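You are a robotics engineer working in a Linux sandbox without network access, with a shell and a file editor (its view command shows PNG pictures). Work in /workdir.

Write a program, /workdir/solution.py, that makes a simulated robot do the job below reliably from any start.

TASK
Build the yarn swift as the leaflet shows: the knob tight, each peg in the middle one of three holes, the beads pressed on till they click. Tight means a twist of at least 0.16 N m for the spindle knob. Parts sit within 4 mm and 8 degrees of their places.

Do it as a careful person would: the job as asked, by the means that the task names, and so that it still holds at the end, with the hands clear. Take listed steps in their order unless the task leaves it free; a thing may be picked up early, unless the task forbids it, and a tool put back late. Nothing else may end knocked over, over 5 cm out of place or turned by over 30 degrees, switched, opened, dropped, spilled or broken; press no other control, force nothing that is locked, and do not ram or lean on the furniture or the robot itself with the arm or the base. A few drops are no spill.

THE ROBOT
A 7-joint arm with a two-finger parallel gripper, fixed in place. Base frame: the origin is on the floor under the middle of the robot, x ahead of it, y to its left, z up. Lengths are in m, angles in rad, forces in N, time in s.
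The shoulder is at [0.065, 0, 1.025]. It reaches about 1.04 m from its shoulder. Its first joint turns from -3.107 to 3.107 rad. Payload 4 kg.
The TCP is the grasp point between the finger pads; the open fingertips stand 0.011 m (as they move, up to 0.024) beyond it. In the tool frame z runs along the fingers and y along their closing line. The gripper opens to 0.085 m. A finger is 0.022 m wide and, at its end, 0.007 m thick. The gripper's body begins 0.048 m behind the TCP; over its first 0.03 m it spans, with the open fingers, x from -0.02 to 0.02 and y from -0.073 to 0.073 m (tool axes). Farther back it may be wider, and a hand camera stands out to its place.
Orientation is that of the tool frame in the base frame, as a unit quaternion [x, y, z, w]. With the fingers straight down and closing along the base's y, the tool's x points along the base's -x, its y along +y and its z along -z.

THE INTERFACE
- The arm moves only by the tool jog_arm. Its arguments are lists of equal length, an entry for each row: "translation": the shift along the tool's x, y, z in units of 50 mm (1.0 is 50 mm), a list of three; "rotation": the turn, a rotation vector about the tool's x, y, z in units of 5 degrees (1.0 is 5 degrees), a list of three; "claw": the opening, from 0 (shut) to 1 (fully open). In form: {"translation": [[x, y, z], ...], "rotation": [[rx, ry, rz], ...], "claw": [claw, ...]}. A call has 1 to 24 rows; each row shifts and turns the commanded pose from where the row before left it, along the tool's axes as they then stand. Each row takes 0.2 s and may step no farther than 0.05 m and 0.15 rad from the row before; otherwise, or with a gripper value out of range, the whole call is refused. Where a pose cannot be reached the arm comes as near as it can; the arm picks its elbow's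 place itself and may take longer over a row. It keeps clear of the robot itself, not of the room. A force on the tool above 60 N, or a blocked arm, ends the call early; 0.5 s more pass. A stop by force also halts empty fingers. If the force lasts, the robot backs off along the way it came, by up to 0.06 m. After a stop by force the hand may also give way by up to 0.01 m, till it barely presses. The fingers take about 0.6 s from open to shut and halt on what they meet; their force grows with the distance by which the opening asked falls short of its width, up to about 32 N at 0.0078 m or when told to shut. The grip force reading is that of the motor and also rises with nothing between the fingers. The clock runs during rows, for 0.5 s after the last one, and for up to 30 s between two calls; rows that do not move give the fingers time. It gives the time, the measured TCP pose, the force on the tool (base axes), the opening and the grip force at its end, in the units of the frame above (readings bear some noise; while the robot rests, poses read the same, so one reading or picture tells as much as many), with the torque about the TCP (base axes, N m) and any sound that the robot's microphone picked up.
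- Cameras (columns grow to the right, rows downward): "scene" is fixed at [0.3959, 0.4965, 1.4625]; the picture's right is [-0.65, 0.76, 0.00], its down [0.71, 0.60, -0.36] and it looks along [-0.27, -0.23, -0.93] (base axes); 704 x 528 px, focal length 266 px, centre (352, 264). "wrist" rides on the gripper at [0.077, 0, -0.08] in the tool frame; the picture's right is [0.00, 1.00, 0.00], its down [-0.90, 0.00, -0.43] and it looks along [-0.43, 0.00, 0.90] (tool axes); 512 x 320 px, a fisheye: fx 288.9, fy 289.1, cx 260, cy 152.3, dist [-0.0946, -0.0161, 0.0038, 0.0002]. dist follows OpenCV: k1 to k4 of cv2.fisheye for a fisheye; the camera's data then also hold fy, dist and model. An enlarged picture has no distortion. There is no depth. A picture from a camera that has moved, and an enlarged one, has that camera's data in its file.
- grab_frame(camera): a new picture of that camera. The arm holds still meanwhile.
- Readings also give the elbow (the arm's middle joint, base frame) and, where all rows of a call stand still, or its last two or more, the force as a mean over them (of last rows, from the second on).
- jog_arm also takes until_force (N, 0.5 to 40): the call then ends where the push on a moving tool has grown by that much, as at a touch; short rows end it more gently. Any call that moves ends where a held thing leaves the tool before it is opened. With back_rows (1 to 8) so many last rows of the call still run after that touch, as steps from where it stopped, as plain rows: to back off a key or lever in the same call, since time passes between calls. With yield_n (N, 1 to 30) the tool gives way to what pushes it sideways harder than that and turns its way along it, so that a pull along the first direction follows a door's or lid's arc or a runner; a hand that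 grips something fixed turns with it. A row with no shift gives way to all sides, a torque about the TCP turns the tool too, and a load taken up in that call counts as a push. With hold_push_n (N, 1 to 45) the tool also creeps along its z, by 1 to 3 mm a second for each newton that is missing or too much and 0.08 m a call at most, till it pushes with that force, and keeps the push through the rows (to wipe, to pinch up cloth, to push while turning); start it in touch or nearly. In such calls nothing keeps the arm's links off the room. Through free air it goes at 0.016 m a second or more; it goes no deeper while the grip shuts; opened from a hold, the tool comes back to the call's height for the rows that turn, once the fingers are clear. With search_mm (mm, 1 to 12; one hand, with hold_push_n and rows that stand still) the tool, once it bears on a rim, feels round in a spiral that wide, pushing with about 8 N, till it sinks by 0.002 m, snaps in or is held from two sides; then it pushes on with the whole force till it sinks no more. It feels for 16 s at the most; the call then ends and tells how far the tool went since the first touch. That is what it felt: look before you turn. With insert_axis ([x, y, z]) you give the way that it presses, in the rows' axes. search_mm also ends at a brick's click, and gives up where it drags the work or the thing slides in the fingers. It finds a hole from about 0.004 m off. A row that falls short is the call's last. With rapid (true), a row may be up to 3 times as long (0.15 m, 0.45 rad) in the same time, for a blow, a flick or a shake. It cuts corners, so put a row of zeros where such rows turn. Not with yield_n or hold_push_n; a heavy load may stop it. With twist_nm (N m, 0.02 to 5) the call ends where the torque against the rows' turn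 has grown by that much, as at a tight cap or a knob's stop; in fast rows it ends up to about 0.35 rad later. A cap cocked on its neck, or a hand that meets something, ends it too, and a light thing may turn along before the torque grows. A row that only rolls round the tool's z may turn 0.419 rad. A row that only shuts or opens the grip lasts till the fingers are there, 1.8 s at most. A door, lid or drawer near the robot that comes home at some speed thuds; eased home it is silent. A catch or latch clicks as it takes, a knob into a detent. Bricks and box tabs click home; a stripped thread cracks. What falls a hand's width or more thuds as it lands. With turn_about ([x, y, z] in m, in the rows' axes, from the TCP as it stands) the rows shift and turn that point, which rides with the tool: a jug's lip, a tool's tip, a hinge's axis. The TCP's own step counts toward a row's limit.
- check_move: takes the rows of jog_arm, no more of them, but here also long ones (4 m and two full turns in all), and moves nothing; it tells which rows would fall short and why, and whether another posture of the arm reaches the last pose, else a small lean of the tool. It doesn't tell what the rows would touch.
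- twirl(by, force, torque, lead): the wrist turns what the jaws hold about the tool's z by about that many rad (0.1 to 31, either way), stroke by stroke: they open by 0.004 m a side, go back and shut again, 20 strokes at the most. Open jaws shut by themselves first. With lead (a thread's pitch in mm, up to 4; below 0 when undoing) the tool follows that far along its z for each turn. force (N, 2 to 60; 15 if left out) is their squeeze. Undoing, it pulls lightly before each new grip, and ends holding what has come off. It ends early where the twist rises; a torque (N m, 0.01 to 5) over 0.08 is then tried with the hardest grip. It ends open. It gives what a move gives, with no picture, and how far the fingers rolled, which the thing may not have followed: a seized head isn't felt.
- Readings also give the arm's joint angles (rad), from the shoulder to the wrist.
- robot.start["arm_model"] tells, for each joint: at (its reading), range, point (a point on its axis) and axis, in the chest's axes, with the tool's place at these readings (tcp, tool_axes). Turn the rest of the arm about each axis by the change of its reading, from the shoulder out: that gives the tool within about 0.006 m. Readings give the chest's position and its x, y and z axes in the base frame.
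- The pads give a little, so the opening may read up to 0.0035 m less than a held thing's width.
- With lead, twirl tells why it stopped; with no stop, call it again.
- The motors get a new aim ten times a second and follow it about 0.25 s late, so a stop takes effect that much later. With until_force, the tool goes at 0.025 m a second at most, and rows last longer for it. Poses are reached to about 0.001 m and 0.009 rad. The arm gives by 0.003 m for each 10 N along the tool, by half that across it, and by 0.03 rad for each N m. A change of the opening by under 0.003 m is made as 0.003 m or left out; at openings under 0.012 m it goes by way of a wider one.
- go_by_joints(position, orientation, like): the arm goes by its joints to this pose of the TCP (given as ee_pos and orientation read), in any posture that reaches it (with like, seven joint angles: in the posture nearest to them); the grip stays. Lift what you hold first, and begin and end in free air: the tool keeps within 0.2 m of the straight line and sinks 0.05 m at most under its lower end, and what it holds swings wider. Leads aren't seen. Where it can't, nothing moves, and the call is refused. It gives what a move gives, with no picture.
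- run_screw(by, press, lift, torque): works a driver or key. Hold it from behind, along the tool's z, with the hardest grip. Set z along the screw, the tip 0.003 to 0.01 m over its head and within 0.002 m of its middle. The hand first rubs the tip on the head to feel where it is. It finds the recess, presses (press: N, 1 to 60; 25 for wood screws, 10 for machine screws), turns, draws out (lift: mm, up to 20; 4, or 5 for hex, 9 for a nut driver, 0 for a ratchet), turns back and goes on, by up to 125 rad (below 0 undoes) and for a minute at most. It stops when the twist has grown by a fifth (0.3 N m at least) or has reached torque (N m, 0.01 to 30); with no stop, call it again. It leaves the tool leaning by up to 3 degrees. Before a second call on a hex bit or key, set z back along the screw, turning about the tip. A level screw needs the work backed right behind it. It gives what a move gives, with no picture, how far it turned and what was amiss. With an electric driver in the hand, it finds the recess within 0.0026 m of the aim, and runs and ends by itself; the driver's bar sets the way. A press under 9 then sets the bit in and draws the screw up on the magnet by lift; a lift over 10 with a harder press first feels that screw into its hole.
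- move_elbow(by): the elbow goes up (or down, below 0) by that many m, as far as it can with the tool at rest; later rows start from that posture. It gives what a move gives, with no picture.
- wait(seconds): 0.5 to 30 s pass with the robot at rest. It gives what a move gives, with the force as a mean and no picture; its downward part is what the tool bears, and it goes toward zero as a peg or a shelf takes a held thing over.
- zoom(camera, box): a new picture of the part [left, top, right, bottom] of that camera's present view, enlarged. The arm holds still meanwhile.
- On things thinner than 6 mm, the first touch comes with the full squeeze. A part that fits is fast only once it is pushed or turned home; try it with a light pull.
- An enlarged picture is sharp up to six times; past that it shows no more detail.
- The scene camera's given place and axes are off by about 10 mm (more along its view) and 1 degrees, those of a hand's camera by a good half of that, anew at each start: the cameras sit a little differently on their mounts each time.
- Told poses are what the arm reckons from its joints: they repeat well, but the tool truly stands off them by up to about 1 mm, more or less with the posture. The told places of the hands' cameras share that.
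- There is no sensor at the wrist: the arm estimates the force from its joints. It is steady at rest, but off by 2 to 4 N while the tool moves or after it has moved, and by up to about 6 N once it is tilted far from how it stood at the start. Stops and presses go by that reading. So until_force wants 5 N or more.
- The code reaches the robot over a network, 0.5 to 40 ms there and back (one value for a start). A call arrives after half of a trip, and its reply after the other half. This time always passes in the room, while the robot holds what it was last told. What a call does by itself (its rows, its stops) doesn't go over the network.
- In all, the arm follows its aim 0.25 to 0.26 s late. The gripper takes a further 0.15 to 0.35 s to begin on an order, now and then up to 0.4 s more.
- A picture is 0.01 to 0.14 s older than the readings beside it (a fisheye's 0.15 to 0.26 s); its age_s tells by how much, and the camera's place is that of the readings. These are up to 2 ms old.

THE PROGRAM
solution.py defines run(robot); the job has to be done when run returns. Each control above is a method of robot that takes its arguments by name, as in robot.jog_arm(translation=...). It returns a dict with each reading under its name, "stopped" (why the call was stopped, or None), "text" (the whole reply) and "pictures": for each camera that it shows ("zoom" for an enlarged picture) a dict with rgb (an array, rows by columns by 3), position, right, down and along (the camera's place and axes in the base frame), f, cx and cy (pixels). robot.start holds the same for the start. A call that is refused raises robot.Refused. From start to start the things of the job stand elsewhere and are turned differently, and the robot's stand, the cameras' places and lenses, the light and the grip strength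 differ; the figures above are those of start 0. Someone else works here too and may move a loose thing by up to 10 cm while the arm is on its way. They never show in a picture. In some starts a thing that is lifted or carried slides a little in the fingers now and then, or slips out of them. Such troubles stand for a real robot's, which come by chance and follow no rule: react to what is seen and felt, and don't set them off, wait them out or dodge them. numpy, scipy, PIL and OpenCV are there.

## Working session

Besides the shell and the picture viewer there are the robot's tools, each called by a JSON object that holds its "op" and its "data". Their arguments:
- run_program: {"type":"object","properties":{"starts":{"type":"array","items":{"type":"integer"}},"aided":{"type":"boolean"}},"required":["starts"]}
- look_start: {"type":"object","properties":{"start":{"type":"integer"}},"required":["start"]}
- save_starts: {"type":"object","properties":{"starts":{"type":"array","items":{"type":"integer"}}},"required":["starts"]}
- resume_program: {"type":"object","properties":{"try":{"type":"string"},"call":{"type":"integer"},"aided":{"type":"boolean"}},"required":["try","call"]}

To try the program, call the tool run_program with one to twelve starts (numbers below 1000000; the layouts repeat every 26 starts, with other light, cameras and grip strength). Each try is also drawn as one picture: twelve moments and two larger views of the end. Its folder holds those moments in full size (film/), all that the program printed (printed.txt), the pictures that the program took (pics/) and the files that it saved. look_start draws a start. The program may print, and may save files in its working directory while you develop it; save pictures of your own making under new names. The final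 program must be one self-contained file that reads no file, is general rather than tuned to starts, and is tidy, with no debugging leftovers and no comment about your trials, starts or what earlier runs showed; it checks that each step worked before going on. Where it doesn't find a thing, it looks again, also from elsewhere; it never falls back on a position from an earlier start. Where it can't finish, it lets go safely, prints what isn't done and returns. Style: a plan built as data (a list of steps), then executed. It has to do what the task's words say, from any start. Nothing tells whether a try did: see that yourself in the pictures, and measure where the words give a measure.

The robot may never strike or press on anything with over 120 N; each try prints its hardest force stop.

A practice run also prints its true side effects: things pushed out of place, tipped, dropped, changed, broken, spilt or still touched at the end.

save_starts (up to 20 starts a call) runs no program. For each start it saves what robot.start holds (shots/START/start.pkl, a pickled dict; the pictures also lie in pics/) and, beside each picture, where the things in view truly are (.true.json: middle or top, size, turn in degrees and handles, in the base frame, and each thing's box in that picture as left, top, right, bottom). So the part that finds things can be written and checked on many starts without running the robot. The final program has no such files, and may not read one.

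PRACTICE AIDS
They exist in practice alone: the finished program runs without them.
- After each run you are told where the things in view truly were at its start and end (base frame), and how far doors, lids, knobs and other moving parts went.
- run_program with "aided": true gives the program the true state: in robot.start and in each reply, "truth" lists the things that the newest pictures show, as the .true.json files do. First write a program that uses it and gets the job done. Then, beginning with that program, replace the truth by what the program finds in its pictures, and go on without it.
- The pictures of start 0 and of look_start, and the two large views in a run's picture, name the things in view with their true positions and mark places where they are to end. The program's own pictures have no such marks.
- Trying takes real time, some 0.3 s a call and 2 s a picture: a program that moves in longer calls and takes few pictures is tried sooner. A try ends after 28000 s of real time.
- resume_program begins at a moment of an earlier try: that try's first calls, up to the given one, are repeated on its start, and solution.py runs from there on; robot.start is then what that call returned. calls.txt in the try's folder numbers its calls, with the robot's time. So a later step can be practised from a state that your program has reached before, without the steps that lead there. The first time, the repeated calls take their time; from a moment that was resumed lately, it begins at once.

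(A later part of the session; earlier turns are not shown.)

```bash
cd /workdir; cat dev/p5.py dev/dbg.py
```

```text
# ---------------------------------------------------------------- planning

CRUISE = TABLE + 0.135      # nothing loose stands this high
TABLETOP = Solid(Pose(TABLE * UP), np.array([2, 2, 0.022]))    # with whatever may lie flat on it
FINGER_PLAY = 0.011         # the fingers open this much wider than a part
PEG_RADIUS = 0.140          # the middle one of an arm's three holes
ARM_HEIGHT = 0.062
ANY_LEAN = (25, 35, 15, 50)
LYING_LEANS = (70, 62, 78, 90, -90, 110, -110, 125, -125)     # the later ones only serve to turn a part round
SURVEY = [(0.44, 25, by) for by in (-45, -15, 15, 45)] + [(0.62, 40, by) for by in (45, 15, -15, -45)]
SECOND_LOOKS = [(0.58, 30, by) for by in range(-48, 49, 16)] + [(0.74, 40, by) for by in range(36, -37, -12)]
CALIBRATION = [(0, 25, 0.28, (0, 0)), (0, 25, 0.15, (0, 0)), (0, 25, 0.17, (0.07, -0.02)),
               (0, 25, 0.17, (-0.07, -0.02)), (0, 42, 0.17, (0, 0)), (65, 20, 0.17, (0, 0)), (130, 8, 0.18, (0, 0)),
               (0, 3, 0.17, (0, 0.02)), (-55, 20, 0.17, (0, 0)), (-110, 8, 0.18, (0, 0))]


def grip(kind, lean):
    """The tool's pose in the frame of a part that it holds with the fingers leaning this much from its axis."""
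    axes = attitude(0, lean)
    inset = min(PAD_HALF_WIDTH, 0.002 / max(np.tan(lean), 1e-3))
    corner = np.array([kind.grip[0], 0, kind.grip[1]]) * MM - (inset, 0, 0)
    return Pose(corner - axes @ (-PAD_HALF_WIDTH, 0, fingertip(kind.width * MM)), axes)


def side_grips(thing):
    """The same for each way to take a toppled part; with a lean below 0, the camera is on the side of its foot."""
    kind = thing.kind
    for lean in np.array(LYING_LEANS) * DEG:
        axes = attitude(np.pi * (lean < 0), lean)
        aslant, _, steep = -UP @ thing.pose.R @ axes
        depth = (kind.width / 2 - 1.5) * MM - PAD_HALF_WIDTH * abs(aslant)
        if steep > 0.8:
            yield Pose((kind.grip[1] + 6) * MM * UP + (depth / steep - fingertip(kind.width * MM)) * axes[:, 2], axes)


def touch(kind, lean):
    """The tool's pose in the frame of a part on whose top the shut fingers rest with their lowest edge."""
    axes = attitude(0, lean)
    return Pose(kind.size[2] * MM * UP - axes @ (-PAD_HALF_WIDTH, 0, fingertip(0)), axes)


def workable(hold):
    """Whether the camera looks down on a part that is stood upright in this hold."""
    return -45 * DEG < np.arctan2(hold.R[0, 2], -hold.R[2, 2]) < 85 * DEG


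def spun(pose, period):
    """The poses that look like this one."""
    if pose.toppled:
        return [pose]
    period = period or 15 * DEG
    return [pose @ upright(np.zeros(3), by) for by in np.arange(round(2 * np.pi / period)) * period]


def awkwardness(tools, clearance):
    """A cost for working in these poses with this much room; infinite where it can't be done."""
    if clearance < 0.002 or twist(tools[0]) > 136 * DEG or any(overreach(tool) > 0 for tool in tools):
        return np.inf
    strained = least_strain(tools[0])
    if strained > 16:
        return np.inf
    return (twist(tools[0]) / (60 * DEG)) ** 2 + 0.4 * strained + (max(0.0, 0.014 - clearance) / 0.004) ** 2


@dataclass(frozen=True)
class Pick:
    cost: float
    part: Pose          # the part's pose, turned so that its y axis lies along the closing line
    tool: Pose
    way_out: np.ndarray


def plan_pick(thing, leans, solids, extra=lambda tool, hold: 0.0):
    """The handiest way to take a thing, or None. extra(tool, hold) adds to the cost."""
    kind = thing.kind
    balls = hand_balls(kind.width * MM + FINGER_PLAY)
    solids = [s for s in solids if s.distance(thing.pose.p) < 0.35]
    carried = np.column_stack([Thing(kind, Pose(np.zeros(3))).surface(), np.zeros(len(thing.surface()))])
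    above = [s for s in solids if s.pose.p[2] > max(thing.top[2], TABLE + 0.04)]
    picks = []
    for rank, tool in enumerate(side_grips(thing) if thing.pose.toppled else [grip(kind, by * DEG) for by in leans]):
        hold = tool.inverse()
        for part in spun(thing.pose, kind.period):
            tool = part @ hold.inverse()
            for way_out in [0.06 * UP] + [-0.09 * tool.R[:, 2]] * bool(yaw_and_lean(tool.R)[1] > 31 * DEG):
                shifts = [k * way_out for k in (0, 0.25, 0.5, 0.75, 1)] + [way_out + k * UP for k in (0.03, 0.06, 0.1)]
                tools = [tool + shift for shift in shifts]
                if np.isfinite(awkwardness(tools[:5], 1.0)):
                    clearance = min(room(solids, tools, balls).min(),
                                    room(above, [part + shift for shift in shifts], carried).min())
                    cost = 0.7 * rank + (way_out[2] != 0.06) + awkwardness(tools[:5], clearance) + extra(tool, hold)
                    picks.append(Pick(cost, part, tool, way_out))
    return min((pick for pick in picks if np.isfinite(pick.cost)), key=lambda pick: pick.cost, default=None)


def plan_seat(kind, hold, seat, rise, solids, square=False, shun=()):
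    """The handiest turn of a part that is lowered by rise into seat, and its cost; yaws to shun cost more.

    With square, the fingers had best close along or across the seat's x: aslant, they set the cross turning.
    """
    balls = hand_balls(kind.width * MM + FINGER_PLAY)
    solids = [s for s in solids if s.distance(seat.p) < 0.35]
    options = []
    for part in spun(seat, kind.period if kind is not KNOB else 0):
        tools = [(part + k * rise * UP) @ hold.inverse() for k in (0, 0.5, 1)]
        if np.isfinite(awkwardness(tools, 1.0)):
            aslant = square * np.sin(2 * (part.yaw - seat.yaw)) ** 2
            shunned = sum(abs(wrap(part.yaw - yaw)) < 7 * DEG for yaw in shun)
            options.append((awkwardness(tools, room(solids, tools, balls).min()) + 4 * aslant + 3 * shunned, part))
    return min(options, key=lambda option: option[0], default=(np.inf, None))


def plan_press(bead, solids):
    """The handiest pose in which the shut fingers' lowest edge rests on top of a bead that has this pose."""
    options = []
    for lean in np.array([20, 30, 40]) * DEG:
        hold = touch(BEAD, lean).inverse()
        cost, seat = plan_seat(BEAD, hold, bead, 0.03, solids, square=True)
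        options += [(cost + 3 * lean, seat @ hold.inverse())] if np.isfinite(cost) else []
    if not options:
        raise Trouble("the fingers can't get at the bead")
    return min(options, key=lambda option: option[0])[1]


def plan_drag(thing, spots, solids):
    """The shortest way to draw a flat thing into the open: the pose of the fingers on it and the shift, or None."""
    kind, balls = thing.kind, hand_balls(0)
    solids = [s for s in solids if s.distance(thing.pose.p) < 0.4]
    tools = [part @ touch(kind, lean * DEG) for part in spun(thing.pose, 0) for lean in (15, 30, 50)]
    for shift in sorted(spots[norm(spots - thing.spot) < 0.13] - thing.spot, key=norm):
        steps = np.linspace(0, 1, 9)[:, None] * shift
        gaps = distance_to(solids, thing.surface() + steps[:, None]).min(1)
        if gaps.min() < min(gaps[0], 0.003) or gaps[-1] < 0.015 or norm(shift) < 0.025:
            continue
        pick = plan_pick(Thing(kind, thing.pose + shift), kind.leans[:2], solids)

        def cost(tool):
            way = [tool + step for step in (*steps, 0.03 * UP, 0.06 * UP, shift + 0.03 * UP, shift + 0.06 * UP)]
            return awkwardness(way, room(solids, way, balls).min())

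        if pick and pick.cost < 5 and np.isfinite(cost(tool := min(tools, key=cost))):
            return tool, shift
    return None


def swift_at(cross):
    """The things of a finished swift whose pale arm has this yaw."""
    ends = [cross.p + PEG_RADIUS * heading(cross.yaw + k * np.pi / 2) for k in range(4)]
    return ([Thing(BASE, cross)]
            + [Thing(DARK_ARM, upright(cross.p + ARM_HEIGHT * UP, cross.yaw + by)) for by in (0, np.pi / 2)]
            + [Thing(kind, Pose(end + z * UP)) for end in ends for kind, z in ((PEG, 0.068), (DISC, 0.084), (BEAD, 0.16))])


def plan_swift(scene):
    """Where the swift is to stand and how its cross is to lie: within reach and clear of what stays."""
    base, small = scene.of(BASE)[0], scene.loose(BEARING, WASHER, COLLAR, KNOB, DISC, BEAD)
    lasting = scene.solids(base, *small)
    tall = scene.solids(base, *small, *scene.loose(*ARMS))
    shifts = [np.zeros(3)] + [far * heading(k * np.pi / 8) for far in (0.015, 0.03, 0.043, 0.07) for k in range(16)]
    options = []
    for shift in shifts:
        spot = base.pose.p + shift
        rim = spot + 0.076 * heading(np.arange(24) * np.pi / 12) + 0.004 * UP
        if shift.any() and distance_to(lasting, rim).min() < 0.006:
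            continue
        cost = 3 * shift.any() + 30 * norm(shift) + 20 * (norm(shift) > 0.05)
        cost += sum(norm(thing.pose.p - spot) < 0.105 for thing in small) * shift.any()
        cost += 3000 * overreach(upright(spot + 0.112 * UP) @ grip(KNOB, 0))
        for yaw in bearing(spot) - np.arange(0, 90, 5) * DEG:
            cross = upright(spot, yaw)
            clearance = distance_to(tall, np.vstack([arm.surface() for arm in swift_at(cross)[1:3]])).min()
            beside = np.abs(cross.into(np.array([thing.pose.p for thing in small]))[:, :2])
            covered = ((beside.min(1) < 0.055) & (beside.max(1) < 0.24)).sum()
            options.append((cost + covered + (max(0.0, 0.04 - clearance) / 0.008) ** 2
                            + 3 * (wrap(yaw - bearing(spot) + np.pi / 4)) ** 2, cross))
    return min(options, key=lambda option: option[0])[1]


def plan_turn(cross, angle, solids):
    """The handiest grip on an end of the cross for turning it by this angle."""
    balls = hand_balls(CROSS.width * MM + FINGER_PLAY)

    def cost(tool):
        tools = [about(cross.p, k * angle) @ tool + rise * UP for k in (0, 0.5, 1) for rise in (0, 0.03, 0.06)]
        return awkwardness(tools, room(solids, tools, balls).min())

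    arms = spun(cross + ARM_HEIGHT * UP, CROSS.period)
    tool = min((arm @ grip(CROSS, lean * DEG) for arm in arms for lean in (25, 40)), key=cost)
    if not np.isfinite(cost(tool)):
        raise Trouble("the fingers can't get at the cross")
    return tool


def plan_spot(scene, thing, solids):
    """The nearest free spot on the table where a thing is easy to take again."""
    half = max(thing.kind.size) / 2 * MM
    spots = scene.spots()
    spots = spots[(radius(spots) > 0.42) & (radius(spots) < (0.62 if thing.pose.toppled else 0.68))]
    gaps = np.minimum(distance_to(solids, spots + 0.006 * UP), distance_to(solids, spots + 0.076 * UP) - 0.03)
    costs = norm(spots - thing.spot) + 20 * np.maximum(0, half + 0.04 - gaps)
    if not len(spots) or gaps[costs.argmin()] < half + 0.012:
        raise Trouble("there is no free place on the table")
    return spots[costs.argmin()]


def plan_put(scene, hold, later):
    """The pose in which to put the held thing down, clear of the solids that come later, or None.

    An arm goes back to where it lay; a part that lay on its side is turned so that it can be stood up next time.
    """
    thing, solids = scene.held, scene.solids()
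    kind = thing.kind
    spot = thing.spot if kind in ARMS else plan_spot(scene, thing, solids + later)
    if not thing.pose.toppled:
        return plan_seat(kind, hold, upright(spot, thing.pose.yaw), 0.035, solids)[1]
    options = []
    for way in heading(np.arange(24) * np.pi / 12):
        cost, seat = plan_seat(kind, hold, lying(kind, spot, way), 0.035, solids)
        pick = seat and plan_pick(Thing(kind, seat), (), solids, lambda tool, hold: 100 * (not workable(hold)))
        options += [(cost + 2 * pick.cost, seat)] if pick else []
    return min(options, key=lambda option: option[0], default=(np.inf, None))[1]


def plan_route(hand, goal, balls, solids):
    """A clear way for the tool: straight there if that is short, else up, round the shoulder and down."""
    start = hand.pose
    ends = room(solids, [start, goal], balls)
    lowest = [(tool.out(balls[:, :3])[:, 2] - balls[:, 3]).min() for tool in (start, goal)]
    if min(lowest) > CRUISE or norm(flat(goal.p - start.p)) < 0.08:
        path = swing(start, goal, hand.angles)
        if room(solids, path, balls).min() > np.clip(ends.min() - 0.002, 0.004, 0.015):
            return path
    level = max(tool.p[2] + max(0.0, CRUISE - low) for tool, low in zip((start, goal), lowest))
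    routes = []
    for farthest in (1.0, 0.68, 0.58, 0.48):
        for z in level + np.arange(5) * 0.03:
            a, b = (within_reach(Pose(at_height(tool.p, z), tool.R), farthest) for tool in (start, goal))
            rise, fall = (highest_above(tool, z) for tool in (start, goal))
            legs = (straight(start, rise, 0.015) + straight(rise, a), swing(a, b, hand.angles),
                    straight(b, fall) + straight(fall, goal, 0.015))
            needs = (np.clip(ends[0] - 0.002, -0.01, 0.005), 0.02, np.clip(ends[1] - 0.002, -0.01, 0.005))
            spare = min(room(solids, leg, balls).min() - need for leg, need in zip(legs, needs))
            routes.append((spare, sum(legs, [])))
            if spare > 0:
                return routes[-1][1]
    spare, route = max(routes, key=lambda option: option[0])
    if spare < -0.006:
        raise Trouble("there is no clear way")
    return route


def plan_postures(angles, route):
    """The smoothest and least strained postures along a route, from these joint angles on."""
    costs, paths = np.zeros(1), angles[None, None]
    for tool in route:
        options = postures(tool)
        totals = costs + 4 * ((options[:, None] - paths[:, -1]) ** 2).sum(-1)
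        costs = totals.min(1) + strain(options) * (3 if tool is route[-1] else 0.3)
        paths = np.concatenate([paths[totals.argmin(1)], options[:, None]], 1)
    return paths[costs.argmin(), 1:]


def plan_hop(hand, route, slack):
    """How many poses of a route one move by the joints can cover within their slack, and its last posture."""
    path = plan_postures(hand.angles, route)
    corners = np.array([(0, 0, 0), (0.08, 0, -0.1), (0, 0.07, 0), (0, -0.07, 0)])
    marks = np.array([tool.out(corners) for tool in (hand.pose, *route)])
    for count in range(len(route), 0, -1):
        angles = np.linspace(hand.angles, path[count - 1], 2 * count + 1)
        _, end, axes = links(angles)
        misses = end[:, None] + (corners + WRIST_TO_TCP * UP) @ axes.transpose(0, 2, 1)
        misses -= (marks[np.arange(2 * count + 1) // 2] + marks[np.arange(1, 2 * count + 2) // 2]) / 2
        misses -= np.linspace(misses[0], misses[-1], len(misses))
        if (np.all(norm(misses[1:]).max(1) < np.repeat(slack[:count], 2)) and np.ptp(angles, axis=0).max() < 1.5
                and strain(angles).max() < strain(np.vstack([hand.angles, path[:count]])).max() + 5):
            return count, path[count - 1]
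    return 0, None



# ---- dev only
import pickle as _pk, os as _os
np.set_printoptions(precision=2, suppress=True, linewidth=170)
_LOG = {'n': 0, 'verbose': False}
_m = View.match
def _match(self, kind, pose, reach, others=(), give=(5,5,0,0,0,0), yaws=(0,), axes=np.eye(3)):
    r = _m(self, kind, pose, reach, others, give, yaws, axes)
    if not hasattr(self, 'no'):
        _LOG['n'] += 1; self.no = _LOG['n']; self.calls = []; self.over = self.rgb.copy()
    pl = lambda q: (q.p, q.R)
    self.calls.append(dict(kind=kind.name, pose=pl(pose), reach=reach, others=[(pl(s.pose), s.half, s.round) for s in others], give=give, yaws=yaws, axes=axes, out=pl(r.pose), q=r.quality))
    if _LOG.get('save', True):
        P, _ = self.outline(kind, r.pose, others)
        for u in (self.pixels(r.pose.out(P)) if len(P) else []):
            cv2.circle(self.over, tuple(np.round(u).astype(int).tolist()), 1, (255, 0, 255) if r.quality > .5 else (255, 255, 0), -1)
        im = self.over.copy(); cv2.putText(im, str(self.no), (4, 20), 0, .7, (0, 255, 0), 2)
        cv2.imwrite('v%03d.jpg' % self.no, im[..., ::-1])
        _pk.dump(dict(picture={k: v for k, v in self.picture.items() if k != 'rgb'}, png=cv2.imencode('.png', self.rgb)[1], camera=pl(self.camera), fingers=self.fingers, calls=self.calls), open('v%03d.pkl' % self.no, 'wb'))
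    if not _LOG.get('quiet'):
        print('   v%d %s q%.2f n%d at' % (self.no, kind.name, r.quality, r.count), (r.pose.p - TABLE*UP) / MM, 'd', (r.pose.p - pose.p) / MM, 'rot', Rotation.from_matrix(r.pose.R @ pose.R.T).as_rotvec() / DEG)
    return r
View.match = _match
_n = Hand.note
def _note(self, reply):
    ok = _n(self, reply)
    extra = {k: v for k, v in reply.items() if k not in ('truth','pictures','text','stopped','time_s','ee_pos','orientation','ft_force','moment','width','grip_force','joint angles','elbow','chest position','chest axes','arm_model','mean force','stops so far') and not k.startswith(('joints allow','stopped in','taken','hardest press'))}
    if _LOG['verbose'] or not ok or extra:
        print('   t%.1f' % reply['time_s'], (self.pose.p - TABLE*UP) / MM, 'F', self.force, 'w%.1f' % (self.width / MM), 'el', (np.array(reply['elbow'])*1000).astype(int), 'q', np.round(reply['joint angles'], 1), (reply['stopped'] or '')[:70], extra or '')
    return ok
Hand.note = _note
def tru(robot, name, r=None):
    return [t for t in (r or robot.start)['truth'] if t['name'] == name]
def report(robot, *names):
    T = robot.grab_frame(camera='scene')['truth']
    for t in T:
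        if t['name'] in names: print('   TRUE', t['name'], t['centre'], t['foot_top_z'], 'yaw', t['yaw'], 'tilt', t['tilt'])
_TRUTH = []
_n2 = Hand.note
def _note2(self, reply):
    for t in reply.get('truth', []) or []:
        _TRUTH[:] = [u for u in _TRUTH if not (u['name'] == t['name'] and norm(np.subtract(u['centre'], t['centre'])) < .005)] + [t]
    return _n2(self, reply)
Hand.note = _note2
_co = Builder.attempt
def _carry(self, step):
    print('== %s  t=%.0f' % (step.title, self.hand.reply['time_s']))
    _save(self)
    r = _co(self, step)
    if step.action is Builder.calibrate:
        print('   mount', self.eye.mount.p / MM, turn_between(np.eye(3), self.eye.mount.R) / MM)
    if step.action in (Builder.find_parts, Builder.make_room):
        for t in self.scene.things: print('   THING', t.kind.name, t.pose.p / MM, '%.1f' % (t.pose.yaw / DEG))
        _pk.dump([(t.kind.name, t.pose.p, t.pose.R) for t in self.scene.things], open('things_%s.pkl' % step.action.__name__, 'wb'))
    if step.title == _LOG.get('until'): raise Lost('dev stop')
    return r
Builder.attempt = _carry
_run = run
def run(robot):
    import sys, traceback, io
    class Tee:
        def __init__(s): s.f = open('log.txt', 'w')
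        def write(s, x): s.f.write(x); s.f.flush()
        def flush(s): pass
    out, sys.stdout = sys.stdout, Tee()
    try: _run(robot)
    except Exception: traceback.print_exc(file=sys.stdout)
    sys.stdout = out
    L = open('log.txt').read().splitlines()
    print('\n'.join([l[:150] for l in L if not l.startswith(('  ', '==', 'Not done'))][-8:]))
_lg = Builder.let_go
def _let_go(self, pose, clear_of):
    k = self.scene.held.kind
    T = [t for t in self.hand.reply.get('truth', []) or _LAST if t['name'] == k.name]
    if T and k in (PEG, DISC, BEAD):
        t = min(T, key=lambda t: norm(np.subtract(t['centre'], self.part.p)))
        print('   DROP', k.name, 'true z', t['centre'][2], 'tilt', t['tilt'], 'est %.1f' % ((self.part.p[2] - pose.p[2]) / MM), [u['tilt'] for u in (self.hand.reply.get('truth', []) or _LAST) if 'arm' in u['name']])
    return _lg(self, pose, clear_of)
Builder.let_go = _let_go
_LAST = []
_tk = Eye.wide
def _wide(self):
    self.hand.rest()
    r = self.hand.robot.grab_frame(camera="wrist")
    _LAST[:] = r.get('truth', []) or []
    return self.taken(r["pictures"]["wrist"])
Eye.wide = _wide

def _save(b):
    pl = lambda q: q and (q.p, q.R)
    T = b.scene.things; ix = lambda t: next((i for i, u in enumerate(T) if u is t), None)
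    _pk.dump(dict(mount=pl(b.eye.mount), axes=pl(b.eye.axes), lens={k: v for k, v in b.eye.lens.items() if k != 'rgb'},
                  things=[(t.kind.name, pl(t.pose), t.fitted) for t in T], held=ix(b.scene.held), hold=pl(b.hold),
                  leaflet=[(pl(s.pose), s.half) for s in b.scene.leaflet], table=np.packbits(b.scene.table), bearing=b.table_bearing,
                  planned=pl(b.planned), cross=pl(b.cross), done={s.title: ix(t) for s, t in b.done.items()},
                  opening=b.hand.opening, holding=b.hand.holding, aim=pl(b.hand.aim)), open('state_%04d.pkl' % round(b.hand.reply['time_s']), 'wb'))
_bi = Builder.__init__
def _init(b, robot):
    if 'state' not in _LOG: return _bi(b, robot)
    d = _pk.load(open(_LOG['state'], 'rb')); P = lambda q: q and Pose(*q)
    robot.start['pictures'] = robot.grab_frame(camera='wrist')['pictures']
    _bi(b, robot)
    b.eye.mount, b.eye.axes = P(d['mount']), P(d['axes'])
    K = {k.name: k for k in KINDS}
    T = b.scene.things = [Thing(K[n], P(p), f) for n, p, f in d['things']]
    b.scene.held = None if d['held'] is None else T[d['held']]
    b.scene.leaflet = [Solid(P(p), h) for p, h in d['leaflet']]
    b.scene.table = np.unpackbits(d['table'])[:b.scene.table.size].reshape(b.scene.table.shape) > 0
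    b.table_bearing, b.planned, b.cross, b.hold = d['bearing'], P(d['planned']), P(d['cross']), P(d['hold'])
    b.done = {s: (None if d['done'][s.title] is None else T[d['done'][s.title]]) for s in PLAN if s.title in d['done']}
    b.hand.opening, b.hand.holding, b.hand.aim = d['opening'], d['holding'], P(d['aim'])
    if 'hook' in _LOG: _LOG['hook'](b)
Builder.__init__ = _init

_fe = Builder.fetch
def _fetch(b, step):
    _fe(b, step)
    if not _LOG.get('drops'): return
    if 'rng' not in _LOG:
        rng = _LOG['rng'] = np.random.default_rng(int(abs(b.eye.mount.p[0]) * 1e7) + _LOG['drops'])
        F = [s for s in PLAN if s.action is Builder.fit]
        pools = [[s for s in F if s.kind is PEG], [s for s in F if s.kind is BEAD], [s for s in F if s.kind not in (PEG, BEAD)]]
        _LOG['todrop'] = [p[rng.integers(len(p))] for p in pools]
    if step in _LOG['todrop']:
        _LOG['todrop'].remove(step); rng = _LOG['rng']; h = b.hand
        small = step.kind not in (PEG, BEAD)
        rise = rng.uniform(.0, .03 if step.kind in ARMS else .1)
        h.shift((rise + .06 * (step.kind is PEG)) * UP, .01)
        ang = rng.uniform(0, 2 * np.pi); tilt = (rng.uniform(0, 6) if small else rng.uniform(10, 35)) * DEG * (step.kind not in ARMS)
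        sh = rng.uniform(0, .05 if step.kind is PEG else .01) * heading(rng.uniform(0, 2 * np.pi))
        h.line(within_reach(Pose(h.aim.p + sh, turn(tilt * heading(ang)) @ h.aim.R)), .01)
        print('DEV drop', step.title, 'from', (b.part.p - TABLE * UP) / MM, 'tilt %.0f' % (tilt / DEG))
        h.set_opening(h.width + .02); h.rest(2); h.set_opening(0)
        T = b.robot.grab_frame(camera='scene').get('truth', [])
        for t in T:
            if t['name'] == step.kind.name and (t['tilt'] > 5 or step.kind.count == 1): print('DEV   landed', t['centre'], 'tilt', t['tilt'], 'yaw', t['yaw'])
        raise Trouble('dev slip')
Builder.fetch = _fetch
```

```bash
cd /workdir; sed -n 1,380p dev/p6.py
```

```text
# ---------------------------------------------------------------- the work

ATTEMPTS = 8
KNOB_TWIST = 0.3            # N m; well over the 0.16 that count as tight
KNOB_TURNS = 3.5            # a knob that is tight sooner than this sits cocked on its thread
HARDEST_PRESS = 42.0        # N
HEIGHT_BLUR = 0.003         # a picture from above doesn't tell smaller changes of height
SEARCHES = ((10, 2.5), (20, 2.5), (20, 4), (24, 2.5))   # the push (N) and the spiral's width (mm)
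SMALL = (BEARING, WASHER, COLLAR, KNOB, DISC, BEAD)


@dataclass(frozen=True)
class Step:
    title: str
    action: Callable
    kind: Kind = None
    depth: float = 0.0      # mm that the part goes down from where it meets its spindle, hole or peg
    end: int = None         # the end of the cross, counted round from the pale arm's; None for the spindle
    finish: Callable = None


class Builder:
    """Carries out the steps of the plan."""

    def __init__(self, robot):
        self.robot = robot
        self.hand = Hand(robot)
        self.eye = Eye(self.hand)
        self.scene = Scene(self.eye)
        self.table_bearing = bearing(self.hand.pose.p)
        self.planned = None     # the pose that the swift is to have, with x along the pale arm
        self.cross = None       # the pose that it has
        self.done = {}          # the finished steps, with the things that they fitted
        self.hold = None        # the held part's pose in the tool's frame
        self.tried = []         # the attitudes of this step's earlier grips
        self.jammed = []        # the yaws at which this step's part didn't go on

    def attempt(self, step):
        if self.scene.held and not self.hand.holding:
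            self.look_after_slip()
        self.done[step] = step.action(self, step)
        self.tried, self.jammed = [], []

    # Moving about

    @property
    def part(self):
        """The pose of the held part."""
        return self.hand.pose @ self.hold

    def in_hand(self):
        return Thing(self.scene.held.kind, self.part).solids() if self.scene.held else []

    def hiding(self, thing):
        return self.scene.solids(thing) + self.in_hand()

    def balls(self):
        balls = hand_balls(max(self.hand.width, self.hand.opening))
        if not self.scene.held:
            return balls
        points = Thing(self.scene.held.kind, self.hold).surface()
        return np.vstack([balls, np.column_stack([points, np.zeros(len(points))])])

    def travel(self, goal):
        """Goes through free air, by the joints wherever their way keeps close to the route."""
        hand, balls, solids = self.hand, self.balls(), self.scene.solids()
        hand.aim = hand.pose
        if hand.stuck or strain(hand.angles[None])[0] > least_strain(hand.pose) + 12:
            hand.unwind()
        route = plan_route(hand, goal, balls, solids)
        while route:
            slack = np.clip(0.4 * room([*solids, TABLETOP], route, balls), 0.003, 0.015)
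            count, angles = plan_hop(hand, route, slack)
            if not (hand.hop(route[count - 1], angles) if count else hand.follow(route[:2])):
                hand.shift(0.02 * UP, 0.005)
                raise Trouble("the hand met something on its way")
            route = route[count or 2:]
        if norm(hand.pose.p - goal.p) > 0.008 or norm(turn_between(hand.pose.R, goal.R)) > 0.05:
            hand.settle(goal, within=3 * MM)

    def open_wide(self):
        """Gets empty fingers out of the camera's way."""
        if not self.scene.held and self.hand.opening < FULL_OPENING:
            self.hand.set_opening(FULL_OPENING)

    def look_from(self, distance, lean, angle, charting=False):
        """Looks down on the table from this distance from the shoulder."""
        camera = at_height(SHOULDER + distance * heading(angle), TABLE + 0.38)
        self.travel(within_reach(self.eye.tool_for(camera, angle, lean * DEG, 0)))
        self.open_wide()
        self.scene.notice(charting)

    def look_over(self, point):
        distance = np.clip(radius(point) - 0.02, 0.36, 0.66)
        self.look_from(distance, np.interp(radius(point), (0.5, 0.85), (25, 45)), bearing(point))

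    def look_after_slip(self):
        self.scene.forget(self.scene.held)
        self.scene.held = None
        self.hand.rest(2)
        self.look_over(self.hand.pose.p)

    # Getting ready

    def find_table(self, step):
        picture = self.robot.start["pictures"]["scene"]
        chart = Map(View(picture, told_pose(picture)), reach=1.2)
        self.table_bearing = middle_bearing(chart.points[chart.bare], self.table_bearing)

    def survey(self):
        self.scene = Scene(self.eye)
        way = 1 if bearing(self.hand.pose.p) < self.table_bearing else -1
        for distance, lean, by in SURVEY:
            self.look_from(distance, lean, self.table_bearing + way * by * DEG, charting=True)
        self.table_bearing = middle_bearing(GRID[self.scene.table], self.table_bearing)

    def search(self, found):
        """Looks from one place after the other till found() holds."""
        for distance, lean, by in SECOND_LOOKS + SURVEY:
            if found():
                return True
            self.look_from(distance, lean, self.table_bearing + by * DEG)
        return found()

    def calibrate(self, step):
        """Finds how the camera really sits, by viewing a disc from all round."""
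        self.survey()
        if not self.search(lambda: self.scene.of(DISC)):
            raise Lost("no disc is to be seen")
        solids, balls = self.scene.solids(), hand_balls(FULL_OPENING)

        def stands(disc):
            tools = [self.eye.tool_for(disc.top, bearing(disc.top) + by * DEG, lean * DEG, distance, aside)
                     for by, lean, distance, aside in CALIBRATION]
            return [tool for tool, free in zip(tools, room(solids, tools, balls))
                    if free > 0.022 and not overreach(tool) and least_strain(tool) < 5]

        disc = max(self.scene.of(DISC), key=lambda disc: len(stands(disc)) - abs(radius(disc.top) - 0.58))
        sightings, pose = [], disc.pose
        for tool in stands(disc):
            self.travel(tool)
            view = self.eye.look(disc.top, 0.045)
            match = max((view.match(DISC, pose + rise * UP, 0.025, give=(5, 5, 8, 0, 0, 0))
                         for rise in (0, 0.006, -0.006)), key=lambda match: match.quality)
            if match.quality > 0.6:
                pose = match.pose
                sightings.append((view.camera, Thing(DISC, match.pose).top))
        if len(sightings) < 6:
            raise Trouble("too few views of the disc")
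        self.eye.calibrate(sightings)

    def find_parts(self, step):
        self.survey()
        if not self.search(lambda: not self.scene.missing()):
            raise Lost("not found: " + ", ".join(kind.name for kind in self.scene.missing()))

    def make_room(self, step):
        """Slides the base within reach and takes away the parts over which the cross would stand."""
        if self.scene.held:
            self.put_aside()
        base = self.find(BASE)
        if not self.planned or norm(self.planned.p - base.pose.p) > 0.05:
            self.planned = plan_swift(self.scene)
        shift = flat(self.planned.p - base.pose.p)
        for thing in self.scene.loose(*SMALL):
            sweep = base.pose.p + np.linspace(0, 1, 5)[:, None] * shift
            crowded = norm(shift) > 0.008 and norm(thing.pose.p - sweep).min() < 0.082 + thing.kind.size[0] / 2 * MM
            later = swift_at(self.planned)[:{BEARING: 1, WASHER: 1, COLLAR: 3, KNOB: 3}.get(thing.kind)]
            pick = plan_pick(thing, thing.kind.leans[:2], self.scene.solids(thing, base) + solids_of(later))
            if thing in self.scene.things and (crowded or pick is None or pick.cost > 4 or pick.way_out[:2].any()):
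                self.take(thing, ANY_LEAN)
                self.put_aside()
        if norm(shift) > 0.008:
            self.grasp(base, BASE.leans)
            self.hand.shift(flat(self.planned.p - self.part.p) + 0.0025 * UP, 0.002, still=2)
            self.hand.shift(-0.0025 * UP, still=1)
            self.let_go(upright(at_height(self.part.p, TABLE)), TABLE)
        self.cross = upright(base.pose.p, self.planned.yaw)

    # Taking and putting down

    def obstacles(self, thing):
        return self.scene.solids(thing, *self.scene.of(RACK)[:thing.kind is PEG and not thing.pose.toppled])

    def find(self, kind):
        """The handiest loose thing of this kind; if none is known, looks under the hand and then all over the table."""
        if not self.scene.loose(kind):
            self.look_over(self.hand.pose.p)
            if not self.search(lambda: self.scene.loose(kind)):
                raise Lost(f"the {kind.name} is nowhere to be seen")

        def cost(thing):
            pick = plan_pick(thing, kind.leans[:2], self.obstacles(thing))
            return (pick.cost if pick else 1000) + radius(thing.pose.p)

        return min(self.scene.loose(kind), key=cost)

    def grasp(self, thing, leans, use=lambda hold: 0.0):
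        """Shuts the fingers on a thing and gives the way out. use(hold) is the cost of what is to be done with it."""
        kind, hand = thing.kind, self.hand

        def plan():
            def extra(tool, hold):
                return use(hold) + 2 * sum(norm(turn_between(tool.R, axes)) < 0.3 for axes in self.tried)

            pick = plan_pick(thing, leans, self.obstacles(thing), extra)
            if pick is None:
                self.uncover(thing)
                raise Trouble(f"the fingers couldn't get at the {kind.name}")
            return pick

        pick = plan()
        yaw, lean = yaw_and_lean(pick.tool.R)
        self.travel(within_reach(self.eye.tool_for(thing.spot, yaw, max(lean, 15 * DEG), 0.32)))
        self.open_wide()
        self.scene.notice()
        if thing not in self.scene.things:
            raise Trouble(f"the {kind.name} has been moved")
        pick = plan()
        self.tried.append(pick.tool.R)
        hand.set_opening(kind.width * MM + FINGER_PLAY)
        self.travel(pick.tool + pick.way_out)
        view = self.eye.look([thing.pose.p, thing.top], min(0.11, kind.size[0] / 2 * MM + 0.02))
        match = sight(view, kind, thing.pose, 0.014, self.scene.solids(thing))
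        if match.quality < 0.4:
            self.scene.forget(thing)
            self.look_over(thing.pose.p)
            raise Trouble(f"the {kind.name} isn't where it was")
        change = match.pose @ thing.pose.inverse()
        moved = norm(match.pose.p - thing.pose.p) > 0.02 or norm(turn_between(match.pose.R, thing.pose.R)) > 0.5
        thing.pose = match.pose
        if moved:
            raise Trouble(f"the {kind.name} has been moved")
        self.seize(thing, replace(pick, part=change @ pick.part, tool=change @ pick.tool))
        return pick.way_out

    def seize(self, thing, pick):
        self.pinch(thing.kind, pick.tool, pick.way_out)
        hold = self.hand.pose.inverse() @ pick.part
        self.scene.held, self.hold = thing, hold + (0, -hold.p[1], 0)

    def pinch(self, kind, tool, way_out):
        """Goes in to this pose and shuts the fingers; backs out unless they then hold a part of this kind."""
        hand = self.hand
        hand.settle(tool + 0.7 * way_out, within=1.2 * MM)
        reached = self.approach(tool)
        if reached:
            hand.settle(tool, within=0.8 * MM)
            hand.set_opening(0)
        if not reached or abs(hand.width - kind.width * MM) > 0.003:
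            hand.set_opening(kind.width * MM + FINGER_PLAY)
            hand.line(tool + way_out, 0.008)
            raise Trouble(f"the fingers missed the {kind.name}")
        hand.holding = hand.width

    def take(self, thing, leans, use=lambda hold: 0.0):
        way_out = self.grasp(thing, leans, use)
        self.hand.shift(way_out * (1 if way_out[:2].any() else 0.55), 0.006)

    def uncover(self, thing):
        """Gets a thing that the fingers can't take into the open, or else looks at it anew."""
        if not any(remedy(thing) for remedy in (self.shift_bead, self.turn_cross_off, self.clear_beside, self.drag)):
            self.scene.forget(thing)
            self.look_over(thing.pose.p)

    def shift_bead(self, thing):
        """Takes a toppled bead to a handier spot; it is nearly a ball, so any grip will do."""
        if thing.kind is not BEAD or not thing.pose.toppled:
            return False
        thing.pose = Pose(thing.spot)
        if pick := plan_pick(thing, ANY_LEAN, self.obstacles(thing)):
            self.hand.set_opening(BEAD.width * MM + FINGER_PLAY)
            self.travel(pick.tool + pick.way_out)
            self.seize(thing, pick)
            self.hand.shift(pick.way_out, 0.006)
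            self.put_aside()
        return bool(pick)

    def turn_cross_off(self, thing):
        swift = [other for other in self.scene.things if other.fitted]
        rest = self.scene.solids(thing, *swift)
        for angle in np.array([0, 10, -10, 20, -20, 30, -30, 45, -45] if self.crossed() else []) * DEG:
            angle += wrap(self.planned.yaw - self.cross.yaw, np.pi / 2)
            turned = [Thing(other.kind, about(self.cross.p, angle) @ other.pose) for other in swift]
            clear = distance_to(rest, np.vstack([other.surface() for other in turned[1:]])).min() > 0.005
            if abs(angle) > 4 * DEG and clear and plan_pick(thing, thing.kind.leans, rest + solids_of(turned)):
                self.turn_cross(angle)
                return True
        return False

    def clear_beside(self, thing):
        """Takes a neighbour of a thing aside."""
        for other in sorted(self.scene.loose(*SMALL), key=lambda other: norm(other.pose.p - thing.pose.p)):
            if other is not thing and distance_to(thing.solids(), other.pose.p) < 0.07:
                if plan_pick(other, ANY_LEAN, self.obstacles(other)):
                    self.take(other, ANY_LEAN)
                    self.put_aside()
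                    return True
        return False

    def drag(self, thing):
        """Draws a small thing over the table under the shut fingertips."""
        way = thing.kind in SMALL and plan_drag(thing, self.scene.spots(), self.obstacles(thing))
        if way:
            hand, (tool, shift) = self.hand, way
            hand.set_opening(0)
            self.travel(tool + 0.06 * UP)
            hand.line(tool + 0.006 * UP, 0.006)
            hand.settle(tool + 0.004 * UP, within=1.2 * MM)
            hand.shift(-0.0055 * UP, 0.001, still=1)
            hand.shift(shift, 0.003, still=2)
            hand.shift(0.06 * UP, 0.006)
            thing.pose = thing.pose + shift
        return bool(way)

    def approach(self, tool):
        """Goes to this pose with care; False if something is in the way."""
        for _ in range(3):
            before = self.hand.pose.p
            if self.hand.line(tool, 0.004, until_force=9) or norm(self.hand.pose.p - tool.p) < 2.5 * MM:
                return True
            if norm(self.hand.pose.p - before) < 2 * MM:
                break
        return False

    def lower(self, seat, beyond):
        """Lowers the held part till it bears or is this far beyond seat. Gives its height over seat."""
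        for _ in range(3):
            before = self.part.p[2]
            way = (self.hand.aim @ self.hold).p[2] - seat.p[2] + beyond
            if way < 0.5 * MM or self.hand.shift(-way * UP, 0.0025, until_force=9) or before - self.part.p[2] < 1.5 * MM:
                break
        return self.part.p[2] - seat.p[2]

    def release(self, kind, clear_of):
        """Opens the fingers round a part of this kind and lifts them over this height."""
        hand = self.hand
        hand.set_opening(kind.width * MM + FINGER_PLAY)
        hand.line(highest_above(hand.pose, max(hand.pose.p[2] + 0.05, clear_of + 0.04)), 0.008)

    def let_go(self, pose, clear_of):
        """Releases the held part, which then has this pose."""
        thing, self.scene.held = self.scene.held, None
        thing.pose = pose
        self.release(thing.kind, max(clear_of, thing.top[2]))
        return thing

    def put_aside(self):
        seat = plan_put(self.scene, self.hold, solids_of(swift_at(self.planned)) if self.planned else [])
        if seat is None:
            raise Trouble(f"the {self.scene.held.kind.name} can't be put down")
        self.travel((seat + 0.033 * UP) @ self.hold.inverse())
        self.lower(seat, beyond=0.002)
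        self.let_go(Pose(at_height(self.part.p, seat.p[2]), seat.R), TABLE)

    # Keeping track of the swift, whose arms turn at the lightest touch

    def crossed(self):
        return any(arm.fitted for arm in self.scene.of(DARK_ARM))

    def landmark(self):
        """The outline that shows best where the swift is, and its pose."""
        for kind, arm in ((CROSS, DARK_ARM), (PALE_ARM, PALE_ARM)):
            if any(thing.fitted for thing in self.scene.of(arm)):
                return kind, self.cross + ARM_HEIGHT * UP
        return BASE, self.cross

    def move_swift(self, change):
        """Takes note that the base, with all that is on it, has made this move."""
        for thing in self.scene.things:
            if thing.fitted or thing.kind is BASE:
                thing.pose = change @ thing.pose
        self.cross = change @ self.cross

    def measure_swift(self, view, reach=0.004):
        """Finds how the swift has shifted, by up to reach, and how its arms have turned. False if it doesn't show."""
        kind, pose = self.landmark()
        for half in np.minimum([2 * DEG, np.pi], kind.period / 2):
            yaws = np.linspace(-half, half, 2 * round(half / (1.6 * DEG)) + 1)
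            match = view.match(kind, pose, reach, self.in_hand(), give=(1, 1, 0, 0, 0, 3 * (half > 0)), yaws=yaws)
```

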